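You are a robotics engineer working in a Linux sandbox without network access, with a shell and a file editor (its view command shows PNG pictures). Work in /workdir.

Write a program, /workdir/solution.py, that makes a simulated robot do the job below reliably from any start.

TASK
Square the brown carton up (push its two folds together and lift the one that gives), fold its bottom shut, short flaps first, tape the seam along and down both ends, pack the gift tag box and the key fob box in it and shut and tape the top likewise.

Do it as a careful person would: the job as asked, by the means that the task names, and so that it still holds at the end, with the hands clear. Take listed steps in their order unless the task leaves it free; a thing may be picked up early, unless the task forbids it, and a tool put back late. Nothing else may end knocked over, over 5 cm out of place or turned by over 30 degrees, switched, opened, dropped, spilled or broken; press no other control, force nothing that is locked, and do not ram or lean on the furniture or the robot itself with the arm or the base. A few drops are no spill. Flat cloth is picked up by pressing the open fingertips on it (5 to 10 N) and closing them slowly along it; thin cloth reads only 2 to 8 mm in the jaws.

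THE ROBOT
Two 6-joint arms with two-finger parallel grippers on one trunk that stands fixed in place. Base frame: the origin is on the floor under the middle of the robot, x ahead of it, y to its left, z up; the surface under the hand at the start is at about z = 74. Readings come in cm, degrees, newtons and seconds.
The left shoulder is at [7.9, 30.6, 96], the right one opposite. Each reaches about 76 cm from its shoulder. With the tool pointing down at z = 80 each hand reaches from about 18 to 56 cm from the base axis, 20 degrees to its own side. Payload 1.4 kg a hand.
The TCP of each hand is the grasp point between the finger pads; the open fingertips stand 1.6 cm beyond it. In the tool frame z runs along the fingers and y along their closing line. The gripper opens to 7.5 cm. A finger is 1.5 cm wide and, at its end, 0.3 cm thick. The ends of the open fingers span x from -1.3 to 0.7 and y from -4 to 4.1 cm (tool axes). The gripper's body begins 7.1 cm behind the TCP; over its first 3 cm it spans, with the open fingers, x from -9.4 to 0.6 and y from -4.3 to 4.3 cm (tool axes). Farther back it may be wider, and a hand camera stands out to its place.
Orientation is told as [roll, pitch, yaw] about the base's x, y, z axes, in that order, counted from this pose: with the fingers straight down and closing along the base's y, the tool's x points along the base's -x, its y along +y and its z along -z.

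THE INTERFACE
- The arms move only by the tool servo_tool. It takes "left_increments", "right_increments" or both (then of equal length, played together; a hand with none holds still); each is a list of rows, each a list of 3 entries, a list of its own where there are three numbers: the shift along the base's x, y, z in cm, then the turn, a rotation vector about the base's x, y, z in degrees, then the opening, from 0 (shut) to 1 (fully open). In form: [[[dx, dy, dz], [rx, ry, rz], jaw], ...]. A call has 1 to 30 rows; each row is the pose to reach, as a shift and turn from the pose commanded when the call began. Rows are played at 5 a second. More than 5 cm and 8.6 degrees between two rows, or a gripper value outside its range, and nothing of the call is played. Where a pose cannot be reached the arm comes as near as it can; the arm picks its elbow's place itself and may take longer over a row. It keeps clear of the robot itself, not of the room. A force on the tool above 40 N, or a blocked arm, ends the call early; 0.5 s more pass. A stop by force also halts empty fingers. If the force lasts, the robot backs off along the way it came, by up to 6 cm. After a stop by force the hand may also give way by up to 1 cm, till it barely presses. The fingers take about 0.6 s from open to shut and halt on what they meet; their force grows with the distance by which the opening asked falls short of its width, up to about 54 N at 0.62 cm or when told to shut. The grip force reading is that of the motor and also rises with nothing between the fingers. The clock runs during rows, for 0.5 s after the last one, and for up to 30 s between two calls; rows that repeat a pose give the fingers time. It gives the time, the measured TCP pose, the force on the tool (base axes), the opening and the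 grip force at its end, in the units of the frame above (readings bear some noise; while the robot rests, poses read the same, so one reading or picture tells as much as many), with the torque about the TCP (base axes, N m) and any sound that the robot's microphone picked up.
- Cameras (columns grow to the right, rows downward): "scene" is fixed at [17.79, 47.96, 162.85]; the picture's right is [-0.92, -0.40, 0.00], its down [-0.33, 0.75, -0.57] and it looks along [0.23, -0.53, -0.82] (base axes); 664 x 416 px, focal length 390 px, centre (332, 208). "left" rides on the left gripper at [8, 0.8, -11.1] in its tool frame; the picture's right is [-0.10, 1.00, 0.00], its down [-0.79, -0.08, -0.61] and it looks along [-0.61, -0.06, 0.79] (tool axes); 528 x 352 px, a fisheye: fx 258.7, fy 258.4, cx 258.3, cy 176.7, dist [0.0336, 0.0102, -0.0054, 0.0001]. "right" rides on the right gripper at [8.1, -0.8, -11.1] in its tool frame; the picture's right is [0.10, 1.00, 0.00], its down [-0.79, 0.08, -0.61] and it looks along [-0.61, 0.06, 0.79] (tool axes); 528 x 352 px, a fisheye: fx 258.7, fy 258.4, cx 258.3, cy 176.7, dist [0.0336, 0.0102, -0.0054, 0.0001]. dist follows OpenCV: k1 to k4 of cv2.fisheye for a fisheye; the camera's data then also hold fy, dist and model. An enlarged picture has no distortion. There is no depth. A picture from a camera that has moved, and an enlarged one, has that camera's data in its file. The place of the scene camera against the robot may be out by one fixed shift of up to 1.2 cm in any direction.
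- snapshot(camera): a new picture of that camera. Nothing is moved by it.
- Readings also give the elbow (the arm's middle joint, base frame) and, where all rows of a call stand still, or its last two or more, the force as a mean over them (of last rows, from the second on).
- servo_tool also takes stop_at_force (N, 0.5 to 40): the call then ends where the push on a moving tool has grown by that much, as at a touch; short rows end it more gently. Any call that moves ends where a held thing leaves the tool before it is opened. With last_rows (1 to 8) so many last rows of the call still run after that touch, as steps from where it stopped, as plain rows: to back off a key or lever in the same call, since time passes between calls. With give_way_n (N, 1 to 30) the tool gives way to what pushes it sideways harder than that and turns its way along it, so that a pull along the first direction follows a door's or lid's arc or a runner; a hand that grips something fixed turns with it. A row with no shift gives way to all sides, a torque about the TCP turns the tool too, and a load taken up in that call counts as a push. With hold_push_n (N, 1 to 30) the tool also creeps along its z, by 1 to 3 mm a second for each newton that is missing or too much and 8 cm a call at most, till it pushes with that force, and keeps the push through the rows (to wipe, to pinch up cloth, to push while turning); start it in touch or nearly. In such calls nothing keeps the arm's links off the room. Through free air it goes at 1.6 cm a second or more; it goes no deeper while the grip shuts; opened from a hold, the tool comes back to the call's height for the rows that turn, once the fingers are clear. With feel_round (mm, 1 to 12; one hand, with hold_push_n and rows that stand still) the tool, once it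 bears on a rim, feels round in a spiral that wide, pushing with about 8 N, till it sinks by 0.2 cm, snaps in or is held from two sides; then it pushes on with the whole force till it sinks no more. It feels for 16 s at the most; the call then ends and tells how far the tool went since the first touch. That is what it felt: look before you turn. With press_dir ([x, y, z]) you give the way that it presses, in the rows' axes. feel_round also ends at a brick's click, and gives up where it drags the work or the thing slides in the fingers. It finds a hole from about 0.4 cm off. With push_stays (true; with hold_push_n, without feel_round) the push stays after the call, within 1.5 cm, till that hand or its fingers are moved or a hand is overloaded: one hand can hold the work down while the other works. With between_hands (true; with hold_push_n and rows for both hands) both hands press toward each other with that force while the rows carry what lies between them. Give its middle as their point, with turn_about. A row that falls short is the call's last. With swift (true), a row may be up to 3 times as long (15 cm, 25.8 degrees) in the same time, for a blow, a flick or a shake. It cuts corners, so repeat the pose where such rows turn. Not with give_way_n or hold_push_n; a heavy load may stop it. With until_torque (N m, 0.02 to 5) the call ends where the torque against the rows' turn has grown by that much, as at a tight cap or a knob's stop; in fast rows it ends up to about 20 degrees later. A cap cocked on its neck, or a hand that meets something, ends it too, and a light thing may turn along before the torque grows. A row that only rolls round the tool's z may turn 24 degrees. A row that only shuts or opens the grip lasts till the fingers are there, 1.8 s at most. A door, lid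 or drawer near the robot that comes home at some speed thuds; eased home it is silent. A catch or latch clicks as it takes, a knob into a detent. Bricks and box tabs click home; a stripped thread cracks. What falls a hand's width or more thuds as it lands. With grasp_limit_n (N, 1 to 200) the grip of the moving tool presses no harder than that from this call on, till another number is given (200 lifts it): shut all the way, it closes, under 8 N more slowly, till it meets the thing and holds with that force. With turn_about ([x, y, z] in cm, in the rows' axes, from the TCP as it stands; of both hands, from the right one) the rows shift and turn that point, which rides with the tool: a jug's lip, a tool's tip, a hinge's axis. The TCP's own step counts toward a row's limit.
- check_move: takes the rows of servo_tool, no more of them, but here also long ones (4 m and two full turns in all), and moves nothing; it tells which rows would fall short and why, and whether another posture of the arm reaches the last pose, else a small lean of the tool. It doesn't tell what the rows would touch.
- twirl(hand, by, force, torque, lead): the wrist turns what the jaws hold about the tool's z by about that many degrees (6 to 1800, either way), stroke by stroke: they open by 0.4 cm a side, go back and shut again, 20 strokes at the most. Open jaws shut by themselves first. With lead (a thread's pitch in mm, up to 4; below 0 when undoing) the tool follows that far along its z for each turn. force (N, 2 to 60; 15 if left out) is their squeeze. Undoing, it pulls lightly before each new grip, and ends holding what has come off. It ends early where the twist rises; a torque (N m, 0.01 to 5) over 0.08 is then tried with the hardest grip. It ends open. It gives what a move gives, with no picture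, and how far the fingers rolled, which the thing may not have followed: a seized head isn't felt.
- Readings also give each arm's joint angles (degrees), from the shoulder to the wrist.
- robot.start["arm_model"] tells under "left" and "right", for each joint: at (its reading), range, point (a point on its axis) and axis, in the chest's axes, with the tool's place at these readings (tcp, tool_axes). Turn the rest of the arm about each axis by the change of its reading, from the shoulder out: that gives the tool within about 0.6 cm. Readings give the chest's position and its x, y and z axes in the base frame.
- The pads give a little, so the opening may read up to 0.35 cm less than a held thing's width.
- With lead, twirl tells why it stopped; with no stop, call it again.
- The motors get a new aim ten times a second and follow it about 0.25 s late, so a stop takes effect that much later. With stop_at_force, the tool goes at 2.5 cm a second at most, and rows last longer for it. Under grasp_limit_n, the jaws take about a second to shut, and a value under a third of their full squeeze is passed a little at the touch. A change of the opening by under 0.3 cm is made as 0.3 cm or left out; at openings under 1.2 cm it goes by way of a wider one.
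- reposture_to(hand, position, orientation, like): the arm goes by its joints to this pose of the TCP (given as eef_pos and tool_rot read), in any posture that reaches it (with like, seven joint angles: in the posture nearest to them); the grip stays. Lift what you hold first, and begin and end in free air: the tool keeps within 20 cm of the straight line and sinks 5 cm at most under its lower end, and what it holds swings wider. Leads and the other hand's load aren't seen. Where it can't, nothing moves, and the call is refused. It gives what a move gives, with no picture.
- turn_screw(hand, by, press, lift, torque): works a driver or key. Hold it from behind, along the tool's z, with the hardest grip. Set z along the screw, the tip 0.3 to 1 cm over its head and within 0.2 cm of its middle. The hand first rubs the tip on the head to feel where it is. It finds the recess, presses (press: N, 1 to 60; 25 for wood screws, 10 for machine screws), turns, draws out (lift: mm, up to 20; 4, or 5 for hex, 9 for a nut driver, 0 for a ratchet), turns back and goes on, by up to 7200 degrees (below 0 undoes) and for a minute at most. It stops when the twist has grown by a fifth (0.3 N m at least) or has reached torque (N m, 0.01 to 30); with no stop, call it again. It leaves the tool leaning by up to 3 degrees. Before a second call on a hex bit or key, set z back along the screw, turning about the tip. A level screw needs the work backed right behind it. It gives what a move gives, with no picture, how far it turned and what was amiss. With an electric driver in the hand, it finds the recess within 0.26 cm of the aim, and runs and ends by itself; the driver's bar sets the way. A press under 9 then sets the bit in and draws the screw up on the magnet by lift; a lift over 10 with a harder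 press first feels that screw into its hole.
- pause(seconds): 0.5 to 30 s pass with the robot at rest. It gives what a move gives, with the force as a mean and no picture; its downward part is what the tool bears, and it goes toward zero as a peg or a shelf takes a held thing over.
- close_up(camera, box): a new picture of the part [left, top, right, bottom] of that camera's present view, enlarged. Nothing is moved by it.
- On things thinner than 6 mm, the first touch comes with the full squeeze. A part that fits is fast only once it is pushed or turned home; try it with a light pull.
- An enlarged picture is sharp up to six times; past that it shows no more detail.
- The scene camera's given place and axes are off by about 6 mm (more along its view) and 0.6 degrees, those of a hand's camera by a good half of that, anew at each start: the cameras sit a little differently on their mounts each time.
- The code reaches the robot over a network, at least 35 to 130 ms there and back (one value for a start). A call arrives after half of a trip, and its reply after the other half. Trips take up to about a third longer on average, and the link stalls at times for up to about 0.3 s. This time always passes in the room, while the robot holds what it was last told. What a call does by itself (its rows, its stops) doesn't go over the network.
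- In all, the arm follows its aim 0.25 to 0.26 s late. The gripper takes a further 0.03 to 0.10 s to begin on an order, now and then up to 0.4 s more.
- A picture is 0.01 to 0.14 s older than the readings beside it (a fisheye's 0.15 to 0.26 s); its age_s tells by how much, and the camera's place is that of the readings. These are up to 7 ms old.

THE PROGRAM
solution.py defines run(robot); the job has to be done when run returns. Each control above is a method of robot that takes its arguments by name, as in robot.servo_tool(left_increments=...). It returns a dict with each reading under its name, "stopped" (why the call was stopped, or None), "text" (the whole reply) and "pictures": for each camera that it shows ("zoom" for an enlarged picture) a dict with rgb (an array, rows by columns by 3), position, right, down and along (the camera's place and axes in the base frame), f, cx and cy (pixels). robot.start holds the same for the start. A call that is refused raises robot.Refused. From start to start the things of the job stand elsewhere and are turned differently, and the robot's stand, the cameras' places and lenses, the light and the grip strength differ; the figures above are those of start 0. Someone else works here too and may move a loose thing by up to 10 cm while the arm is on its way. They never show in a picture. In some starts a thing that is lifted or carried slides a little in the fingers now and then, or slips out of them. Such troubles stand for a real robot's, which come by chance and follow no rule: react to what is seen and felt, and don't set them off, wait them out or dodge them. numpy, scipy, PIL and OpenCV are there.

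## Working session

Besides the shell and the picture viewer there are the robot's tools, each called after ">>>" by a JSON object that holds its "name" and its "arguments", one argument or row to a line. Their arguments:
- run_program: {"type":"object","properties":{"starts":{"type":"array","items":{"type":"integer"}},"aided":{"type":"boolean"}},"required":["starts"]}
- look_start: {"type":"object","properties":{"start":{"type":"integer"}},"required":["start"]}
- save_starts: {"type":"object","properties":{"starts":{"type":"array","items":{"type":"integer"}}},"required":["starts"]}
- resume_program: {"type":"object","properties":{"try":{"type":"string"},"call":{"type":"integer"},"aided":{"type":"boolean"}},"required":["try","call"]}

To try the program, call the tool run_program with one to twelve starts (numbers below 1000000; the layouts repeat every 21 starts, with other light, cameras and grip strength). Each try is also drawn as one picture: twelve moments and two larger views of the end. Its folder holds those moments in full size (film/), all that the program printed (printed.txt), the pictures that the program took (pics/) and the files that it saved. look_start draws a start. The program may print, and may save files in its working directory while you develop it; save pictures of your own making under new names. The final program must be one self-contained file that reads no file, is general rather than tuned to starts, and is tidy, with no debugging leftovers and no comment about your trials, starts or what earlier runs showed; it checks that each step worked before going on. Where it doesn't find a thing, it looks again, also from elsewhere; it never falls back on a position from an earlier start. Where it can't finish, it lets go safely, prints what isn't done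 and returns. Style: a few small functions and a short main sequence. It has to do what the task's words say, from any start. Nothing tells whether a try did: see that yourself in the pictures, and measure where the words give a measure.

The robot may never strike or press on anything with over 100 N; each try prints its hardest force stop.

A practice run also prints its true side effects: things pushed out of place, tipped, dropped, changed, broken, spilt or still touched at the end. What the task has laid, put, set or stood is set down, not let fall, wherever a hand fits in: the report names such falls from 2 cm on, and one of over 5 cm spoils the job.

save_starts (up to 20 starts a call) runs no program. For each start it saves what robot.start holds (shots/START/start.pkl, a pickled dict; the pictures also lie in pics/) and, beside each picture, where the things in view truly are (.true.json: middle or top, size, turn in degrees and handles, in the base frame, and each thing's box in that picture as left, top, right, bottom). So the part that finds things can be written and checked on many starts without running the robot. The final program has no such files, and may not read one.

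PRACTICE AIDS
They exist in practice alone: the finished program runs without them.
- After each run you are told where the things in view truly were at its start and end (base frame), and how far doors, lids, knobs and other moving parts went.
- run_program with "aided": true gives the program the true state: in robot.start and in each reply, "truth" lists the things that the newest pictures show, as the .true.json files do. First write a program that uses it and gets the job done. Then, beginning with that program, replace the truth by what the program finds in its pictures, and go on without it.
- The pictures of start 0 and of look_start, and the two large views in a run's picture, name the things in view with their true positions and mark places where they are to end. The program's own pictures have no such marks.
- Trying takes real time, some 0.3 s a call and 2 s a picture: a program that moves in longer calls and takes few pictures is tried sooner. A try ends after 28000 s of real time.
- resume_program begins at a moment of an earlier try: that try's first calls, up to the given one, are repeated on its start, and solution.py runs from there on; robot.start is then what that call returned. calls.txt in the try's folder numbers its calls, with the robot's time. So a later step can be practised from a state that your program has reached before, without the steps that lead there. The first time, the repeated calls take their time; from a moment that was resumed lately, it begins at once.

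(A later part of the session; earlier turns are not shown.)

```bash
cd /workdir && cat prog/c_see.py
```

```text
# ---------------------------------------------------------------- seeing

LENS, PICTURE = np.array([[260, 0, 400], [0, 260, 260], [0, 0, 1.0]]), (800, 360)
CAMERA, SIGHT = vec(8, 0, -11.1), vec(-sin(16), 0, cos(16))  # in the tool frame; the sight line clears the fingers

Colour = namedtuple("Colour", "hue span faint full tint")  # faint and full are saturations; the tint marks edges
COLOURS = {"brown": Colour(32, 11, .2, .27, X - Z), "green": Colour(155, 42, .22, .36, Y - X),
           "red": Colour(-8, 22, .2, .55, X - Y), "blue": Colour(215, 12, .36, .46, Z - X)}
ERROR_SIZES = np.repeat([.7, 2.5, .3, .25, .4], 3)
Edges = namedtuple("Edges", "view weights pixels normals sizes sought")
Fit = namedtuple("Fit", "count share overlap pose form")


def camera_axes(picture):
    return from_rotvec(to_rotvec(np.column_stack([picture[axis] for axis in ("right", "down", "along")])))


def sample(image, pixels, order=1):
    return map_coordinates(image, [pixels[..., 1], pixels[..., 0]], order=order)


def cover(outlines):
    mask = np.zeros(PICTURE[::-1], np.uint8)
    for pixels in outlines:
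        cv2.fillConvexPoly(mask, cv2.convexHull(np.int32(pixels * 8)), 1, shift=3)
    return mask


def colour_cast(rgb, free):
    """The logarithm of the colour that the nearly grey pixels have."""
    plain, cast = np.log(rgb[(free > 0) & (rgb.max(2) < 250) & (rgb.min(2) > 50)][::9]), np.zeros(3)
    for spread in (.5, .25, .15):
        grey = plain[np.ptp(plain - cast, axis=1) < spread]
        cast = grey.mean(0) if len(grey) > 200 else cast
    return cast - cast.mean()


def evidence(hsv, colour):
    """How much each pixel speaks for the colour, from -1 to 1; all but brown things carry pale labels."""
    depth = np.clip((hsv[..., 1] - colour.faint) / (colour.full - colour.faint), -1, 1)
    own = np.where(np.abs(wrap(hsv[..., 0] - colour.hue)) < colour.span, depth, -1)
    if colour is not COLOURS["brown"]:
        patches = cv2.findContours(np.uint8(own > .1), cv2.RETR_EXTERNAL, cv2.CHAIN_APPROX_SIMPLE)[0]
        own = np.maximum(own, np.where(cover(patches), .3, -1))
    return own


class View:
    """A hand camera's picture with the lens's bending taken out and the robot's own parts blanked."""

    def __init__(self, arm, picture):
        self.arm, self.q = arm, arm.read()
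        lens = np.array([[picture["f"], 0, picture["cx"] - .5], [0, picture["fy"], picture["cy"] - .5], [0, 0, 1]])
        maps = cv2.fisheye.initUndistortRectifyMap(lens, vec(*picture["dist"]), np.eye(3), LENS, PICTURE, cv2.CV_32F)
        rgb = cv2.remap(cv2.GaussianBlur(np.float32(picture["rgb"]), (0, 0), .6), *maps, cv2.INTER_LINEAR)
        (p, R), (centres, radii) = arm.pose(), arm.other.spheres(arm.other.joints()[None], arm.other.jaw)
        parts = [p + part @ R.T for part in hand_parts(arm.gap() / OPENING)[:2]]
        parts += [centre + Solid.CUBE * (radius + 1.5) for centre, radius in zip(centres[0], radii)]
        blank = cover(self.project(part) for part in parts if self.local(part)[:, 2].min() > 1) | (rgb.max(2) < 4)
        self.free = 1 - cv2.dilate(blank, np.ones((11, 11)))
        arm.casts.append(colour_cast(rgb, self.free))
        self.rgb = np.float32(rgb / np.exp(np.median(arm.casts, axis=0)))
        hsv = cv2.cvtColor(self.rgb, cv2.COLOR_RGB2HSV)
        self.evidence = {name: evidence(hsv, colour) * self.free for name, colour in COLOURS.items()}
        self.tint = {name: self.rgb @ np.float32(colour.tint) for name, colour in COLOURS.items()}

    def local(self, points, errors=None):
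        errors = self.arm.errors if errors is None else errors
        (p, R, _, _), (place, axes) = forward(self.arm.base(errors), self.q + errors[:6]), self.arm.mount
        return (points - p - R @ (place + errors[9:12])) @ (R @ from_rotvec(errors[12:]) @ axes)

    def project(self, points, errors=None):
        seen = self.local(points, errors) @ LENS.T
        return seen[..., :2] / np.maximum(seen[..., 2:], 1)


def shown(thing, pose=None, form=None):
    return thing.solids(pose, form)[thing.coloured]


def corners_of(solids):
    return np.vstack([solid.corners() for solid in solids])


def outline(view, solids):
    """Points along the silhouette, as weights of the corners, with their pixels and outward normals."""
    corners = corners_of(solids)
    pixels, picks, local = view.project(corners), np.eye(len(corners)), view.local(corners)
    hulls, weights, normals, first = [], [], [], 0
    for solid in solids:
        own = first + np.arange(len(solid.corners()))
        first += len(own)
        if solid.half[2] < CARD:  # a card's cut edges are dark: only its nearer face shows its colour
            own = min(own[::2], own[1::2], key=lambda face: length(local[face].mean(0)))
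        hulls.append(own[cv2.convexHull(np.float32(pixels[own]), returnPoints=False)[:, 0]])
        for a, b in zip(hulls[-1], np.roll(hulls[-1], -1)):
            count = min(int(length(pixels[b] - pixels[a]) / 5 + .5), 30)
            shares = (np.arange(count)[:, None] + .5) / max(count, 1)
            weights.append(picks[a] * (1 - shares) + picks[b] * shares)
            normals.append(np.tile(unit(pixels[b] - pixels[a])[::-1] * vec(1, -1), (count, 1)))
    weights, normals = np.vstack(weights), np.vstack(normals)
    body, pixels = cover(pixels[hull] for hull in hulls), view.project(weights @ corners)
    outside = np.max([sample(body, pixels + normals * reach, 0) for reach in (3, 7)], axis=0)
    seen = sample(view.free, pixels, 0) * sample(body, pixels - 3 * normals, 0) > outside
    return weights[seen], pixels[seen], normals[seen]


def match(view, colour, solids, window):
    """Where the picture has the colour's edge, within a window across the silhouette that widens nearby."""
    weights, pixels, normals = outline(view, solids)
    sizes = np.clip(30 / view.local(weights @ corners_of(solids))[:, 2], 1, 2)
    steps = np.arange(-2 * window - 3, 2 * window + 3.1, .5)

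    def across(image, shift, order=1):
        return sample(image, pixels[:, None] + normals[:, None] * (steps + shift)[:, None], order)
    tint = view.tint[colour]
    drop = across(tint, -1.5) - across(tint, 1.5)
    likely = drop * (across(tint, 3) < .6 * across(tint, -3)) * (across(view.evidence[colour], -3, 0) > 0)
    likely *= across(view.free, 3, 0) * (np.abs(steps) <= window * sizes[:, None])
    peak = likely.max(1, keepdims=True)
    crest = np.maximum(drop - .6 * peak, 1e-9) * (np.abs(steps - steps[likely.argmax(1), None]) < 3)
    pixels, found = pixels + normals * (crest @ steps / crest.sum(1))[:, None], peak[:, 0] > 4
    return Edges(view, weights[found], pixels[found], normals[found], sizes[found], len(pixels))


def misfit(edges, corners, errors=None):
    return ((edges.view.project(edges.weights @ corners, errors) - edges.pixels) * edges.normals).sum(1) / edges.sizes


def overlap(thing, views, pose=None, form=None):
    """How many pixels within the thing's silhouette have its colour, less those that haven't."""
    solids = shown(thing, pose, form)
    return sum((view.evidence[thing.colour] * cover(view.project(s.corners()) for s in solids)).sum() for view in views)


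def rough_poses(thing, form, views, spans):
    """The likeliest poses on a grid about the believed one: those where most of the thing has its colour."""
    solids = shown(thing, NONE, form)
    inner = np.vstack([s.centre + (s.corners() - s.centre) * share for s in solids for share in (.8, .4)])
    inner = inner[np.random.default_rng(0).permutation(len(inner))[:64]]
    grid = [np.arange(-(span // step), span // step + 1) * step for span, step in zip(spans, (1.2, 1.2, 7))]
    offsets = np.array(list(product(*grid)))
    poses = thing.pose + offsets
    points = inner @ rot(Z, -poses[:, 2]) + (poses * vec(1, 1, 0))[:, None]
    score = sum(sample(view.evidence[thing.colour], view.project(points), 0).sum(1) for view in views)
    score = score - length(offsets / spans)
    for _ in range(4):
        best = poses[score.argmax()]
        yield best
        score[length((poses - best) / vec(4, 4, 25)) < 1] = -np.inf


def refine(thing, form, views, start):
    """Fits the pose, and how the form is bent, to the edges in the pictures."""
    def misfits(x):
        corners = corners_of(shown(thing, x[:3], form.bent(x[3:])))
        return np.concatenate([misfit(e, corners) for e in edges])

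    def residuals(x):
        tamed = np.arctan(misfits(x) * 2 / window) * window / 2
        return np.r_[tamed * 3 / np.sqrt(len(tamed) + 15), (x - prior) / sizes]
    x = prior = np.r_[start, 0, 0, 0, 0]
    sizes = vec(1, 1, 3, 1, 1, 1, 1)
    for window in (16, 10, 6, 4):
        edges = [match(view, thing.colour, shown(thing, x[:3], form.bent(x[3:])), window) for view in views]
        x = least_squares(residuals, x, x_scale=sizes, max_nfev=6).x
    count, pose, form = (np.abs(misfits(x)) < 2.5).sum(), x[:3], form.bent(x[3:])
    return Fit(count, count / max(sum(e.sought for e in edges), 1), overlap(thing, views, pose, form), pose, form)


def worth(fit):
    return fit.overlap * (1 + fit.share)


def best_fit(thing, form, views, spans):
    fits = [refine(thing, form, views, thing.pose)]
    for pose in rough_poses(thing, form, views, spans):
        if not any(near(pose, fit.pose, 2, 8) and fit.share > .5 for fit in fits):
            fits.append(refine(thing, form, views, pose))
        if max(fits, key=worth).share > .7:
            break
    return max(fits, key=worth)


def recognise(thing, views, forms=(), spans=(11, 11, 35)):
    """Updates the thing's pose, and which of the forms it has, and tells whether the pictures show it."""
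    fit = max((best_fit(thing, form, views, spans) for form in forms or [thing.form]), key=worth)
    found = fit.count >= 15 and fit.share >= .45 and fit.overlap > 0
    if found:
        thing.pose, thing.form = fit.pose, fit.form
    return found


def viewpoints(arm, thing):
    """Free postures from which the hand's camera has the thing above the fingers."""
    target, goals = thing.middle(), []
    distances = (38, 46) if target[2] > TABLE + 6 else (27, 35, 45)
    for azimuth, steep, distance, roll in product(range(-120, 121, 15), (10, 25, 40, 55), distances, (-30, 0, 30)):
        R = aim(azimuth, steep - 16, roll)
        goals.append(Goal(target - R @ (SIGHT * distance + CAMERA), R, 1.0))
    options = [(inverse(arm.base(), goal.p, goal.R), goal) for goal in goals]
    options = [(q, goal) for q, goal in options if margin(q) > 8 and q[2] > 55]
    free = arm.clearance(np.array([q for q, _ in options]), 1.0) > 4.5 if options else []
    return [option for option, ok in zip(options, free) if ok]


def survey(arm, thing):
    """Pictures of the thing: from the nearest place, then from postures that differ as much as they can."""
    taken = []
    while options := viewpoints(arm, thing):
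        q, goal = (max(options, key=lambda option: length(option[0] - taken).min()) if taken else
                   min(options, key=lambda option: length(option[0] - arm.joints())))
        taken.append(q)
        arm.travel(goal)
        yield arm.look()


def find(thing, arms, forms=(), spans=(11, 11, 35)):
    """Looks for the thing about its believed place; if it isn't there, looks again, more widely and from elsewhere."""
    surveys, views, found = [survey(arm, thing) for arm in arms], [], False
    for wider in (1, 1.4, 1.8):
        pose, views = thing.pose, views[-len(arms):] + [view for pictures in surveys for view in islice(pictures, 1)]
        if views and recognise(thing, views, forms, vec(*spans) * wider):
            found = True
            if near(thing.pose, pose, 5, 30):
                break
    check(found, f"the {thing.name} isn't to be seen")


def confirm(thing, arms):
    """Looks from where the hands are, just before they touch the thing: it may have been moved.
    This close view is overruled where better ones have since found the thing in the same place."""
    pose, form, doubted = thing.pose, thing.form, thing.doubted
    if not (recognise(thing, [arm.look() for arm in arms]) and near(thing.pose, pose, 1.8, 8)):
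        thing.pose, thing.form, thing.doubted = pose, form, pose
        check(near(doubted, pose, 1.5, 5), f"the {thing.name} may have been moved")


def calibrate(rig, count):
    """Fits the errors of both arms and their cameras, and the flat carton's pose, to many pictures of it."""
    def residuals(x):
        corners, errors = corners_of(shown(carton, x[:3])), dict(zip(rig.arms, x[3:].reshape(2, -1)))
        return np.concatenate([misfit(e, corners, errors[e.view.arm]) * .4 for e in edges] + [x[3:] / sizes[3:]])
    carton, views, sizes = rig.carton, [], np.r_[1, 1, 2, ERROR_SIZES, ERROR_SIZES]
    for arm in rig.arms:
        arm.other.travel(arm.other.home)
        views += [arm.other.look(), *islice(survey(arm, carton), count)]
    poses = [next(rough_poses(carton, FLAT, [view], (11, 11, 21))) for view in views]
    for window in (20, 16, 8, 4, 3):
        edges = [match(view, carton.colour, shown(carton, pose), window) for view, pose in zip(views, poses)]
        x = least_squares(residuals, np.r_[carton.pose, rig.left.errors, rig.right.errors], loss="soft_l1",
                          f_scale=window / 10, x_scale=sizes, max_nfev=8).x
        carton.pose, (rig.left.errors, rig.right.errors) = x[:3], x[3:].reshape(2, -1)
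        poses = [carton.pose] * len(views)
    return (np.abs(residuals(x)[:-30]) < .6).sum() / max(sum(e.sought for e in edges), 1)
```

```bash
cd /workdir && cat prog/d_handle.py prog/f_main.py
```

```text
# ---------------------------------------------------------------- handling things

def tries(what, done, count=4):
    """Counts attempts until the thing is done."""
    for attempt in range(count):
        if done():
            return
        yield attempt
    check(done(), f"it didn't work to {what}")


@contextmanager
def careful(rig):
    """Whatever goes wrong within, the hands end free, so that they can look and try again."""
    try:
        yield
    except Failed as trouble:
        print("Trouble:", trouble)
        let_go(rig)


def let_go(rig):
    """Takes the force off, lays back what is still held and draws the hands away."""
    for arm in rig.arms[::-1]:
        if arm.held and abs(arm.gap() - arm.held.width) > .8:
            frame = held_frame(arm)
            arm.held.pose, arm.held = vec(*frame.origin[:2], bearing(frame.axes[:, 0])), None
        with suppress(Failed):
            if arm.held:
                arm.travel(holding(arm.held, arm.grasp, Frame(arm.held.pose, 3)))
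                put_down(arm, arm.held.pose)
            else:
                back_off(arm)


def back_off(arm, distance=5):
    p, R = arm.pose()
    jaw = max(arm.jaw, min(1, (arm.gap() + 1.5) / OPENING))
    ways = [[Goal(p, R, jaw), Goal(p + way * distance, R, jaw)] for way in (-R @ Z, unit(Z - R @ Z), Z, NONE)]
    arm.move(*max(ways, key=lambda goals: min(arm.slack(goals), 1) + min(arm.room(goals, jaw)[1], 1)), step=1.5)


def grasping(grasp, frame, jaw=None):
    return Goal(frame(*grasp[0]), frame.axes @ grasp[1], jaw)


def holding(thing, grasp, frame, *loads):
    return grasping(grasp, frame)._replace(loads=[(frame(*thing.balance), -Z * thing.weight), *loads])


def held_frame(arm):
    (p, R), (place, axes), frame = arm.pose(), arm.grasp, Frame(NONE)
    frame.axes = R @ axes.T
    frame.origin = p - frame.axes @ place
    return frame


def take(arm, thing, grasp, skew=0):
    """Grips the thing; fingers that come down askew turn it by that much."""
    arm.travel(grasping(grasp, Frame(thing.pose + Z * skew, 8), 1.0))
    confirm(thing, [arm])
    thing.pose = thing.pose + Z * skew
    arm.move(*(grasping(grasp, Frame(thing.pose, lift), thing.jaw) for lift in (7, 0)))
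    arm.grip(0, thing.squeeze)
    check(abs(arm.gap() - thing.width) < .6, f"the {thing.name} isn't in the fingers")
    arm.held, arm.grasp = thing, grasp


def put_down(arm, pose):
    thing, grasp = arm.held, arm.grasp
    arm.move(holding(thing, grasp, Frame(pose, .5)), holding(thing, grasp, Frame(pose)), grasping(grasp, Frame(pose)),
             step=.6)
    arm.held, thing.pose = None, vec(*pose)
    arm.grip((thing.width + 1.5) / OPENING)
    arm.move(grasping(grasp, Frame(pose, 8)), step=2)


def carry(arm, end):
    """Carries the held thing just over the table, round other things, or else over them."""
    start = arm.held.pose
    vias = sorted(product(range(38, 62, 4), range(-58, 33, 5), (start[2], end[2])),
                  key=lambda via: length(via[:2] - start[:2]) + length(via[:2] - end[:2]))
    for lift, *corners in [(1.8, start, end), *((1.8, start, via, end) for via in vias[:50]), (10, start, end)]:
        goals = [holding(arm.held, arm.grasp, Frame(pose, lift))
                 for leg in zip(corners, corners[1:]) for pose in between(*leg)]
        room = arm.room(goals, arm.held.width / OPENING)
        if room.min() > min(room[0], room[-1], 1.2) - .3 and arm.slack(goals) > 0:
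            return arm.move(*goals, step=1.5)
    raise Failed(f"there is no way for the {arm.held.name}")


def room_for(rig, thing, place):
    points = np.vstack([solid.surface() for solid in thing.solids(place)])
    return min(solid.distance(points).min() for other in rig.things if other is not thing for solid in other.solids())


def plan_shift(rig, thing, arms, places):
    """The first free place that an arm can take the thing to, with that arm, its best grasp and skew."""
    def ease(option):
        arm, grasp, skew, end = option
        goals = [grasping(grasp, Frame(pose, lift)) for pose in (thing.pose + Z * skew, end) for lift in (0, 4, 8)]
        slack = arm.slack(goals) / 15
        return slack if slack < .1 else min(slack, arm.room(goals, thing.jaw, thing).min() / .7, 1 - abs(skew) / 30)
    for place in places:
        ends = [vec(*place) + Z * turn for turn in range(-720, 721, thing.period)
                if abs(place[2] + turn - thing.pose[2]) <= 180]
        if room_for(rig, thing, place) > .8:
            best = max(product(arms, thing.grasps, thing.skews, ends), key=ease)
            if ease(best) > .2:
                return best
    return None


def relocate(rig, thing, arms, places, stopovers=(), tolerance=2.0):
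    """Moves a box or the gun to one of the places, if need be by way of a stopover."""
    for _ in tries(f"move the {thing.name}", lambda: any(near(thing.pose, p, tolerance, 10) for p in places), 5):
        rig.travel({arm: arm.home for arm in rig.arms})
        plan = plan_shift(rig, thing, arms, [*places, *stopovers])
        check(plan, f"no hand can move the {thing.name}")
        arm, grasp, skew, end = plan
        with careful(rig):
            take(arm, thing, grasp, skew)
            carry(arm, end)
            put_down(arm, end)
            if recognise(thing, [arm.look()]):
                continue
        find(thing, [arm], spans=(16, 16, 60))


# ---------------------------------------------------------------- the job

def find_things(rig):
    """Finds everything roughly from above, calibrates on the flat carton, then finds the rest exactly."""
    things, views = rig.things, [arm.look() for arm in rig.arms]
    rig.things = [Thing("working place", None, Shape([block((30, -75, 0), (70, 35, 8))]), NONE)]
    for arm in rig.arms:
        arm.travel(arm.home)
        views.append(arm.look())
    for thing, spans in ((rig.carton, (12, 24, 42)), (rig.tags, (20, 25, 90)), (rig.fobs, (20, 25, 90))):
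        thing.pose = next(rough_poses(thing, thing.form, views, spans))
    check(any(calibrate(rig, 3) > .6 for _ in range(3)), "the carton isn't to be seen")
    find(rig.gun, [rig.right], spans=(16, 18, 42))
    rig.gun.home = rig.gun.pose
    for box in (rig.tags, rig.fobs):
        find(box, [rig.left], spans=(11, 11, 90))
    rig.things = things


def set_boxes_aside(rig):
    """Puts each box in its waiting place; one that is in the other's way goes to a stopover first."""
    def is_aside(box):
        return near(box.pose, places[box], 2, 10)
    stopovers = [(x, y, azimuth) for x in (50, 44, 56) for y in (12, 6, 18) for azimuth in (0, 30, -30)]
    places = {rig.fobs: vec(60.5, 21.5, -12), rig.tags: vec(61, 12.5, -12)}
    for _ in tries("set the boxes aside", lambda: all(map(is_aside, places))):
        rig.travel({arm: arm.home for arm in rig.arms})
        box, other = sorted(places, key=lambda box: (is_aside(box), -room_for(rig, box, places[box])))
        if room_for(rig, box, places[box]) > .8 and plan_shift(rig, box, rig.arms, [places[box], *stopovers]):
            relocate(rig, box, rig.arms, [places[box]], stopovers)
        else:
            relocate(rig, other, rig.arms, [STAGING], stopovers)


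def make_room(rig):
    """Sets the boxes and the gun aside and lays the carton in the middle, where both arms calibrate on it."""
    set_boxes_aside(rig)
    lay_out(rig, 5, 90)
    check(any(calibrate(rig, 6) > .7 for _ in range(2)), "the arms can't be calibrated")
    find(rig.gun, [rig.right])
    relocate(rig, rig.gun, [rig.right], [GUN_REST])


def shut_bottom(rig):
    turn_to(rig, Form("standing", 87.4), 90)
    fold_flaps(rig, packed=False)


def pack_boxes(rig):
    turn_to(rig, rig.carton.form._replace(stance="on end"), 180)
    turn_to(rig, Form("standing", 92.6, below=90), 180)
    pack(rig, rig.tags, 3.2, 4, 0, [(-1.5, 22, 15, 10), (-3.5, 13, 10, 3), (-5.5, 7, 12, 0), (-7, 1.3, 12, 0)])
    pack(rig, rig.fobs, 2.8, 0, .6, [(1.5, 22, 15, 10), (.8, 13, 10, 4), (.2, 7, 8, 2), (-.2, .9, 7, 0)])


def shut_top(rig):
    fold_flaps(rig, packed=True)


def tidy_up(rig):
    relocate(rig, rig.gun, [rig.right], [rig.gun.home])
    for arm in rig.arms:
        arm.travel(arm.home)


STEPS = [("finding the things", find_things), ("making room", make_room), ("squaring the carton up", square_up),
         ("folding the bottom shut", shut_bottom), ("taping the bottom", tape_shut), ("packing the boxes", pack_boxes),
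         ("folding the top shut", shut_top), ("taping the top", tape_shut)]


def run(robot):
    rig, left_to_do = Rig(robot), list(STEPS)
    with careful(rig):
        while left_to_do:
            left_to_do[0][1](rig)
            left_to_do.pop(0)
    with careful(rig):
        tidy_up(rig)
    print("Not done: " + ", ".join(name for name, _ in left_to_do) if left_to_do else "Done.")
```

```bash
cd /workdir && sed -n 1,230p prog/e_carton.py
```

```text
# ---------------------------------------------------------------- squaring the carton and turning it over

SQUARING, MIDDLE, CREASING = vec(39.5, -7.5, -90), vec(42.5, -1, 90), vec(51.5, -19.5, 97.5)
TAPING, STAGING, GUN_REST = vec(45.2, -2.2, 163), vec(43, 21, 0), vec(47, -46, -102)
TUBES = [Form("lying", 72), Form("lying", 40)]


def slide(rig, goal, spots):
    """Presses on the flat carton, with each arm at its spot along it, and drags it to the goal."""
    def press(arm, pose, lift=0, push=NONE):
        heading = bearing(Frame(start)(spots[arm], 0, 0) - arm.shoulder) + pose[2] - start[2]
        return fingertip(Frame(pose, 1.2 + lift)(spots[arm], 0, 0), aim(heading, 16), .7, push)

    def drag(arm):
        pull = unit(press(arm, goal).p - press(arm, start).p) * 2.2
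        return [press(arm, start), press(arm, start, 0, -6 * Z),
                *(press(arm, pose, 0, pull - 6 * Z) for pose in between(start, goal)),
                press(arm, goal, 0, -6 * Z), press(arm, goal), press(arm, goal, 4)]
    start = rig.carton.pose
    rig.travel({arm: press(arm, start, 7) for arm in spots})
    confirm(rig.carton, spots)
    rig.move({arm: drag(arm) for arm in spots})
    rig.carton.pose = goal


def lay_out(rig, distance, angle):
    """Lays the flat carton in the middle, as nearly as that."""
    carton = rig.carton
    for _ in tries("lay the carton in the middle", lambda: near(carton.pose, SQUARING, distance, angle), 5):
        with careful(rig):
            if length(carton.pose[:2] - SQUARING[:2]) > 5:
                rig.left.travel(rig.left.home)
                slide(rig, vec(*SQUARING[:2], carton.pose[2]), {rig.right: 0})
            else:
                slide(rig, SQUARING, {rig.left: -13, rig.right: 13})
        find(carton, rig.arms)


def leaning(arm, C, tip, lean=35, push=NONE):
    """Shut fingers that lean outward, with their flat side toward a fold."""
    return fingertip(tip, rot(C.V, -arm.side * lean) @ aim(C.azimuth + 90, 0), 0, push)


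def meet_folds(rig, C, height):
    """Sets the left tip on the table at the left fold, and the right one that much higher at the right fold."""
    def beside(arm, gap, z, push=0):
        return leaning(arm, C, C(-arm.side * (HALF_LENGTH + HALF_WIDTH + gap), 0, level[arm] + z), push=-Z * push)
    level = dict.fromkeys(rig.arms, 0.0)
    rig.travel({arm: beside(arm, 1.7, 9) for arm in rig.arms})
    confirm(rig.carton, rig.arms)
    rig.both(beside, (1.7, 1.5), step=2)
    rig.both(beside, (1.7, 0), (1.7, 0, 5), step=.5)
    wanted = {rig.left: rig.left.tip()[2] + .05, rig.right: rig.right.tip()[2] + height}
    level = {arm: z - TABLE for arm, z in wanted.items()}
    rig.both(beside, (1.7, .4), step=.5)
    for _ in range(4):
        rig.both(beside, (1.1, 0), step=.5, rest=1)
        misses = {arm: z - arm.tip()[2] for arm, z in wanted.items()}
        if max(map(abs, misses.values())) < .05:
            break
        level = {arm: level[arm] + .9 * miss for arm, miss in misses.items()}
    rig.move({rig.left: [beside(rig.left, -.6, 0, 1)], rig.right: [beside(rig.right, -.6, 0)]}, step=.3)


def push_folds(rig, height):
    """Pushes the folds together, lifts the right one and leads it past the upright, as the card springs back."""
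    def arc(arm, angle, force, left_lean=35, right_lean=35, radius=15):
        tip = hinge + (C.U * cos(angle) + Z * sin(angle)) * radius
        push = unit(tip - foot) * force
        return leaning(arm, C, foot, left_lean, push - 2 * Z) if arm.side > 0 else leaning(arm, C, tip, right_lean, -push)
    C = Frame(rig.carton.pose)
    meet_folds(rig, C, height)
    foot, hinge, pace = rig.left.tip(), rig.right.tip() - C.U * 15, {"step": .7, "turn": 4}
    rig.both(arc, (0, 6), (5, 15), **pace)
    rig.both(arc, (5, 22), **pace)
    rig.both(arc, (8, 18), (12, 8, 35, 31), (18, 6, 35, 27), (30, 5, 35, 20), **pace)
    if abs(length(rig.right.tip() - rig.left.tip() + foot - hinge) - 15) > .6:
        rig.both(arc, (15, 4), (0, 2), **pace)
        raise Failed("the fold doesn't give")
    rig.both(arc, (45, 4, 35, 15), (60, 3, 35, 10), (75, 3, 40, 10), (90, 3, 45, 10),
             *((angle, 0, 58, angle / 3 - 20, 14.3) for angle in (90, 100, 110, 120, 130, 138)), **pace)
    rig.call("pause", seconds=6)
    rig.both(arc, *((angle, 0, 58, max(10, angle / 3 - 20), 14.3) for angle in range(130, 50, -10)), step=1.2)
    rig.move({rig.left: [leaning(rig.left, C, foot - C.U * 3 + Z * z, 58) for z in (1, 6)],
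              rig.right: [arc(rig.right, angle, 0, 58, 10, 16.5) for angle in (55, 50)]}, step=1.5)
    rig.carton.pose, rig.carton.form = vec(*C(-5.7, 0, 0)[:2], C.azimuth), TUBES[0]


def square_up(rig):
    carton = rig.carton
    for attempt in tries("square the carton up", lambda: carton.form.shear > 58):
        check(carton.form == FLAT, "the carton is only half open")
        lay_out(rig, 1.8, 4)
        with careful(rig):
            push_folds(rig, (.72, .88, .58, .75)[attempt])
        find(carton, rig.arms, [*TUBES, FLAT])


Quarter = namedtuple("Quarter", "across beyond half below ahead way jaw stagger start end")
# The line between the hands: its angle to the carton and how far beyond the middle it lies, so that gravity helps;
# half the carton's width along it; how far below and ahead of it the edge is that must clear the table; the way
# round; the opening; how much higher the left hand is, which shears an open tube till all fingertips bear on it;
# and where the line is before and after.
QUARTERS = {
    "lying": Quarter(0, 0, HALF_LENGTH, HALF_WIDTH + CARD, HALF_HEIGHT + FLAP, 1, .85, 1.4, vec(40, -2.5, 90), MIDDLE),
    "standing": Quarter(90, 3.8, HALF_WIDTH, 12, HALF_LENGTH + 4.15, -1, .2, 0, vec(49, -2, 90), vec(44, -2, 90)),
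    "on end": Quarter(90, 3.8, HALF_WIDTH, HALF_LENGTH + CARD, HALF_HEIGHT + 4.1, -1, .2, 0, vec(47.2, -2, 90),
                      vec(44.5, -2, 90))}


def shifted(pose, u, v):
    return vec(*Frame(pose)(u, v, 0)[:2], pose[2])


def squeeze_line(carton, quarter):
    return shifted((*carton.pose[:2], wrap(carton.pose[2] + quarter.across, 90, 180)), 0, -quarter.beyond)


def clamping(arm, quarter, F, turned, pitch, tilt, gap, force):
    """The two fingertips of a hand on a wall of the carton, when it has turned that far, or a gap off it."""
    tip = F(arm.side * (quarter.half + CARD + gap), 0, 0) + rot(F.U, turned) @ Z * quarter.stagger * (arm.side > 0)
    R = rot(F.U, pitch) @ aim(F.azimuth + 90 + 90 * arm.side, tilt)
    return Goal(tip - R @ vec(-.6, 0, 1.6), R, quarter.jaw, [(tip, F.U * arm.side * force)])


def centre(rig, quarter):
    """Takes the carton between both hands, as level as they can be, and slides it straight in front of the robot."""
    def way(arm, tilt, pitch):
        stages = [(start, 4, 0), (start, 1, 0), *((pose, 0, 6.5) for pose in between(start, end)), (end, 0, 0), (end, 4, 0)]
        return [clamping(arm, quarter, Frame(pose, quarter.below + .5), 0, pitch, tilt, *stage) for pose, *stage in stages]

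    def best_way(arm):
        options = (way(arm, *hold) for hold in product((77, 68, 55, 40), pitches))
        return max(options, key=lambda goals: min(2, arm.slack(goals), 2 * arm.room(goals, quarter.jaw, carton).min()))
    carton, start, end = rig.carton, squeeze_line(rig.carton, quarter), quarter.start
    pitches = (-45, -30) if quarter.stagger else (10, -13, -35)
    ways = {arm: best_way(arm) for arm in rig.arms}
    rig.travel({arm: way[0] for arm, way in ways.items()})
    confirm(carton, rig.arms)
    rig.move(ways, step=.8)
    carton.pose = vec(*shifted(end, 0, quarter.beyond)[:2], carton.pose[2] + end[2] - start[2])


def tumbling(arm, quarter):
    """The way of one hand as the two squeeze the carton and give it a quarter turn about the line between them."""
    def clamp(twist, share, lift, gap, force):
        height = quarter.below * cos(90 * share) + quarter.ahead * sin(90 * share) + lift
        F, pitch = Frame(start + (end - start) * share, height), twist + quarter.way * (share - .5) * (86 - 5 * gap)
        return clamping(arm, quarter, F, quarter.way * 90 * share, pitch, 76.5 - 3 * gap, gap, force)
    start, end = squeeze_line(arm.rig.carton, quarter), quarter.end
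    stages = [(0, 0, 4, 0), (0, 0, 1.5, 0), (0, 0, 0, 7.5), *((share, 1.3, 0, 6) for share in np.linspace(0, 1, 7)),
              (1, -.1, 0, 6), (1, 0, 0, 0), (1, 0, 1, 0), (1, 0, 4, 0)]
    return max(([clamp(twist, *stage) for stage in stages] for twist in range(-39, 4, 3)), key=arm.slack)


def tumble(rig, ways):
    rig.travel({arm: way[0] for arm, way in ways.items()})
    confirm(rig.carton, rig.arms)
    for first, last, step in ((1, 3, .7), (3, 10, .8), (10, 13, .5), (13, 14, 1.5)):
        rig.move({arm: way[first:last] for arm, way in ways.items()}, step=step, turn=4)


def turn_to(rig, form, azimuth):
    """Gives the carton the quarter turn that leads to a form."""
    carton, before = rig.carton, rig.carton.form
    quarter = QUARTERS[before.stance]
    for _ in tries("turn the carton", lambda: carton.form.stance == form.stance, 6):
        with careful(rig):
            ways = {arm: tumbling(arm, quarter) for arm in rig.arms}
            within_reach = all(arm.slack(way) > 1 for arm, way in ways.items())
            if within_reach and near(squeeze_line(carton, quarter), quarter.start, 3, 8):
                tumble(rig, ways)
                carton.pose, carton.form = vec(*quarter.end[:2], azimuth), form
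            else:
                centre(rig, quarter)
        find(carton, rig.arms, [before, form])


# ---------------------------------------------------------------- folding the flaps

Pinch = namedtuple("Pinch", "side tilt deep")
FAR_END, NEAR_END = Pinch(-1, 74, 2.2), Pinch(1, 74, 2.2)


def seam(carton, pose=None):
    """The frame of the seam: U runs along it, at the height of the long flaps' hinges."""
    return Frame(carton.pose if pose is None else pose, carton.form.solids[0].centre[2] + HALF_HEIGHT)


def fold_of(carton, pinch):
    return carton.form.near if pinch.side > 0 else carton.form.far


def pinching(C, pinch, fold, out=0.0, lift=0.0, jaw=None):
    """The left hand on a long flap, reaching in from its end, or that far out beyond its edge."""
    Q = rot(C.U, pinch.side * fold)
    R = Q @ aim(C.azimuth + 180, pinch.tilt)
    on_flap = vec(HALF_LENGTH - .3 - pinch.deep, pinch.side * CARD / 2, 5 + out)
    return Goal(C(0, pinch.side * HALF_WIDTH, lift) + Q @ C.axes @ on_flap - R @ Z * 1.6, R, jaw)


def take_flap(rig, pinch):
    left, carton, fold = rig.left, rig.carton, fold_of(rig.carton, pinch)
    left.travel(pinching(seam(carton), pinch, fold, out=5, jaw=.5))
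    confirm(carton, [left])
    left.move(*(pinching(seam(carton), pinch, fold, out) for out in (4.5, 0)))
    left.grip(0)
    check(.12 < left.gap() < .6, "the flap isn't in the fingers")


def leave_flap(rig, pinch):
    rig.left.grip(.45)
    rig.left.move(pinching(seam(rig.carton), pinch, fold_of(rig.carton, pinch), out=4.5), step=1.5)


def dragging(carton, pinch, goal):
    poses, fold = between(carton.pose, goal), fold_of(carton, pinch)
    return [pinching(seam(carton, pose), pinch, fold, lift=.4) for pose in poses] + [pinching(seam(carton, goal), pinch, fold)]


def drag_by_flap(rig, pinch, goal):
    rig.left.move(*dragging(rig.carton, pinch, goal), step=1.2, turn=5)
    rig.carton.pose = goal.copy()


def place_carton(rig, goal, distance=1.5, angle=4):
    """Slides the open carton to a pose by one of its long flaps."""
    def ease(pinch):
```

```bash
cd /workdir && sed -n 230,440p prog/e_carton.py
```

```text
    def ease(pinch):
        goals = dragging(carton, pinch, goal)
        return min(rig.left.slack(goals) / 8, rig.left.room(goals, 0, carton).min() / 2, 1)
    carton = rig.carton
    for _ in tries("put the carton in its place", lambda: near(carton.pose, goal, distance, angle)):
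        with careful(rig):
            rig.right.travel(rig.right.home)
            middles = [Pinch(side, tilt, 8) for tilt in (45, 55) for side in (-1, 1)]
            pinch = max([*(middles if carton.form.far < 12 else ()), NEAR_END, FAR_END], key=ease)
            take_flap(rig, pinch)
            drag_by_flap(rig, pinch, goal)
            leave_flap(rig, pinch)
        find(carton, rig.arms)


def on_short_flap(arm, C, fold, radius, tilt, load=1.0, v=0.0):
    """A fingertip on the short flap of the arm's side, pushing as hard as the crease resists."""
    force = load * ((.14 * fold + 2.7) / radius + (fold > 85)) * (fold > 0)
    out, face = Z * cos(fold) - C.U * arm.side * sin(fold), Z * sin(fold) + C.U * arm.side * cos(fold)
    tip = C(arm.side * HALF_LENGTH, v, -CARD) + out * radius + face * CARD
    return fingertip(tip, aim(C.azimuth - 90 - arm.side * (93 - tilt / 4), tilt), 0, -face * force)


def fold_short_flaps(rig, packed):
    """Bends the short flaps far in, so that they stay flat; over the boxes the right one is only held down."""
    def stages(arm, *steps):
        return [on_short_flap(arm, C, *step, v=2.5 * packed) for step in steps]
    C, held = seam(rig.carton), (95, 5, 32)
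    rig.travel({arm: stages(arm, (-35, 9, 55))[0] for arm in rig.arms})
    confirm(rig.carton, rig.arms)
    flat = [(-20, 6.5, 55), (0, 6, 55), (20, 6, 55), (40, 6, 50), (60, 5.5, 45), (90, 5.5, 36)]
    beyond = [(110, 5.5, 30), (135, 5.5, 22), (150, 6, 15), (167, 6.3, 12)]
    back = [(150, 6, 15, .8), (135, 5.5, 22, .6), (110, 5.5, 30, .3), (95, 5, 36, .3)]
    rig.move({rig.left: stages(rig.left, *flat, *beyond),
              rig.right: stages(rig.right, *flat, *([held] * 4 if packed else beyond))})
    rig.call("pause", seconds=1)
    rig.move({rig.left: stages(rig.left, *back), rig.right: stages(rig.right, *([held] * 4 if packed else back))})
    rig.left.move(*stages(rig.left, (85, 5.5, 36, 0), (40, 7, 38, 0), (-10, 11, 45, 0)), step=1.5)
    rig.carton.form = rig.carton.form._replace(short=98)


def crease(rig, pinch, folds):
    """Rolls the pinched flap about its hinge."""
    rig.left.move(*(pinching(seam(rig.carton), pinch, fold) for fold in folds))
    rig.carton.form = rig.carton.form._replace(**{"near" if pinch.side > 0 else "far": folds[-1]})


def set_crease(rig, pinch):
    """Bends the pinched flap flat, so that it stays leaning in."""
    crease(rig, pinch, (45, 60, 72, 85))
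    rig.call("pause", seconds=5)
    crease(rig, pinch, (70, 55, 43))


def fold_flaps(rig, packed):
    """Folds the short flaps in and creases the long ones, so that they lean in over them."""
    carton = rig.carton
    for _ in tries("fold the short flaps and the far one", lambda: carton.form.short > 80 and carton.form.far > 30):
        place_carton(rig, MIDDLE, 2, 4)
        with careful(rig):
            if carton.form.short < 80 or packed:
                fold_short_flaps(rig, packed)
                find(carton, [rig.left], [carton.form, carton.form._replace(short=40)])
                check(carton.form.short > 80, "a short flap has sprung up")
            take_flap(rig, FAR_END)
            crease(rig, FAR_END, (15, 32))
            back_off(rig.right, 9)
            rig.right.travel(rig.right.home)
            drag_by_flap(rig, FAR_END, CREASING)
            set_crease(rig, FAR_END)
            leave_flap(rig, FAR_END)
        find(carton, rig.arms, [carton.form._replace(far=fold) for fold in (40, 5)])
    for _ in tries("crease the near flap", lambda: carton.form.near > 30):
        with careful(rig):
            rig.right.travel(rig.right.home)
            take_flap(rig, NEAR_END)
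            drag_by_flap(rig, NEAR_END, CREASING)
            crease(rig, NEAR_END, (15, 30))
            set_crease(rig, NEAR_END)
            drag_by_flap(rig, NEAR_END, TAPING)
            leave_flap(rig, NEAR_END)
        find(carton, rig.arms, [carton.form._replace(near=fold) for fold in (40, 5)])


# ---------------------------------------------------------------- taping and packing

WALL, TOP = HALF_LENGTH + 1.45, 1.5  # where the roller's axis is as it runs on an end wall and on the top


def rolling(gun, grasp, C, u, z, slope, push=NONE):
    """The right hand with the gun's roller at a place of the seam, and its handle at a slope toward U."""
    frame = Frame(NONE)
    frame.axes = np.column_stack([-C.U * cos(slope) - Z * sin(slope), Z * cos(slope) - C.U * sin(slope), C.V])
    frame.origin = C(u, 0, z) - frame.axes @ ROLLER
    return holding(gun, grasp, frame, (C(u, 0, z), -push))


def taping_grasp(rig):
    """The grasp on the gun's handle that leaves the arm most play at both ends of the carton."""
    def play(grasp):
        ends = (-WALL - 2.5, -4.6, 87), (-WALL, TOP, 87), (WALL, -5.8, 44, -C.U * 6), (WALL + 2.5, -5.5, 44)
        return rig.right.slack([rolling(rig.gun, grasp, C, *end) for end in ends])
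    C = seam(rig.carton)
    return max(((vec(3, 0, 2.4), aim(0, tilt, 180)) for tilt in range(0, 19, 3)), key=play)


def astride(C, u, z, gap, push=NONE):
    """The left hand with one fingertip on each long flap."""
    return fingertip(C(u, 0, z), aim(C.azimuth + 180, np.interp(z, (1, 9), (24, 36))), gap / OPENING, push)


def backing(C, z, press=0):
    """A left fingertip on the far part of the top, beside the seam."""
    return fingertip(C(-2.5, -4.8, z), aim(-60, 32), 0, -Z * press)


def shut_flaps(rig):
    """Presses both long flaps down with the left hand, which stays on them."""
    carton, C = rig.carton, seam(rig.carton)
    rig.left.travel(astride(C, 3.5, 10, 7.5))
    confirm(carton, [rig.left])
    stages = (5, 7.5, 0), (3, 7.5, 5), (2, 6.5, 10), (1, 5, 15), (.4, 3, 20)
    rig.left.move(*(astride(seam(carton), 3, z, gap, -Z * force) for z, gap, force in stages), step=.7)
    check(abs(C.of(rig.left.tip())[2]) < 1.2, "the long flaps don't go down")
    find(carton, [rig.right], [carton.form._replace(far=90, near=90)], spans=(4, 4, 14))


def roll(rig, *stages, step=.5):
    """Leads the gun's roller through stages and tells how often tape was heard coming off the roll."""
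    rig.heard.clear()
    rig.right.move(*(rolling(rig.gun, rig.right.grasp, seam(rig.carton), *stage) for stage in stages), step=step)
    return rig.heard.count("rip")


def run_tape(rig):
    """Rolls the tape up the far end, along the seam and down the near end, while the left hand holds the carton."""
    C, left = seam(rig.carton), rig.left
    inward, down, outward = C.U * 6, -Z * 6.5, -C.U * 7
    rig.right.travel(rolling(rig.gun, rig.right.grasp, C, -WALL - 2.5, -4.8, 87))
    farther = roll(rig, (-WALL - .4, -4.8, 87), (-WALL, -4.8, 87, inward), (-WALL, 0, 87, inward))
    top = roll(rig, (-WALL, .5, 87, inward / 3), (-WALL, 1.5, 87), (-11.4, 2, 87), (-10, 1.7, 87), (-9.9, TOP, 87, down))
    check(C.of(held_frame(rig.right)(*ROLLER))[2] > .6, "the roller hasn't come over the far edge")
    top += roll(rig, (-7.5, TOP, 87, down))
    left.move(astride(C, 3.5, -.2, 3, -Z * 8), astride(C, 3.5, -.2, 3), astride(C, 4.5, 1.5, 3), astride(C, 14, 4, 3))
    left.travel(fingertip(C(12, -22, 10), aim(-60, 35)))
    top += roll(rig, (-3, TOP, 76, down), (4, TOP, 50, down), (9.6, TOP, 44, down))
    left.travel(backing(C, 3))
    left.move(*(backing(C, .3, press) for press in (0, 20)), step=.8)
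    roll(rig, (9.8, TOP, 44), (11.8, 1.7, 44), (WALL + .6, .8, 44), (WALL + .8, -.4, 44), (WALL + .5, -1.5, 44))
    nearer = roll(rig, (WALL, -1.5, 44, outward), (WALL, -5.7, 44, outward))
    roll(rig, (WALL, -5.3, 44), (WALL + 2.5, -5.5, 44), step=.8)
    left.move(*(backing(C, z) for z in (.3, 3)))
    left.travel(left.home)
    roll(rig, (WALL + 5, -4, 60), (WALL + 8, -1, 75), (WALL + 8, 4, 75), step=1.2)
    return farther >= 2 and top >= 9 and nearer >= 2


def is_shut(carton):
    return min(carton.form.far, carton.form.near) > 75


def tape_shut(rig):
    """Shuts the long flaps and tapes them."""
    carton, taped = rig.carton, False
    forms = [carton.form._replace(far=90, near=90), carton.form]
    for _ in tries("tape the seam", lambda: is_shut(carton) and taped):
        if not is_shut(carton):
            place_carton(rig, TAPING, 2, 6)
        with careful(rig):
            shut_flaps(rig)
            grasp = taping_grasp(rig)
            take(rig.right, rig.gun, grasp)
            rig.right.move(holding(rig.gun, grasp, Frame(rig.gun.pose, 5)))
            taped = run_tape(rig)
            rig.right.travel(holding(rig.gun, grasp, Frame(GUN_REST, 4)))
            put_down(rig.right, GUN_REST)
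        find(rig.gun, [rig.right])
        find(carton, rig.arms, forms)
        relocate(rig, rig.gun, [rig.right], [GUN_REST], tolerance=4)


def lower_in(rig, box, grasp, v, way):
    """Lifts the held box over the flaps and sets it in the carton; the way has (u, height, lean, pitch)."""
    def at(u, height, lean, pitch):
        frame = Frame((*C(u, v, 0)[:2], C.azimuth - 90), height)
        frame.axes = rot(C.V, lean) @ rot(C.U, -pitch) @ frame.axes
        return frame
    left, C = rig.left, Frame(rig.carton.pose)
    frames = [Frame(box.pose, 3), at(20, 12, 0, 6), at(19, 22, 0, 14), at(*way[0])]
    left.move(*(holding(box, grasp, frame) for frame in frames), step=2)
    left.move(*(holding(box, grasp, at(*stage)) for stage in way[1:]), grasping(grasp, at(*way[-1])), step=.8)
    check(abs(left.gap() - box.width) < .6, f"the {box.name} has slipped")
    check(length(left.pose()[0] - grasping(grasp, at(*way[-1])).p) < 1.6, f"the {box.name} doesn't go in")
    left.held = None
    rig.things.remove(box)
    left.grip((box.width + .8) / OPENING)
    left.move(*(grasping(grasp, at(*stage)) for stage in way[-2::-1]), step=1.5)


def pack(rig, box, off_centre, tilt, v, way):
    grasp = Z * (box.height + .1) - X * off_centre, aim(0, tilt)
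    for _ in tries(f"pack the {box.name}", lambda: box not in rig.things, 3):
        find(box, [rig.left])
        relocate(rig, box, [rig.left], [STAGING], tolerance=3)
        place_carton(rig, MIDDLE, 2, 5)
        box.pose[2] = wrap(box.pose[2], 0, 180)
        with careful(rig):
            take(rig.left, box, grasp)
            lower_in(rig, box, grasp, v, way)
        find(rig.carton, rig.arms)
```

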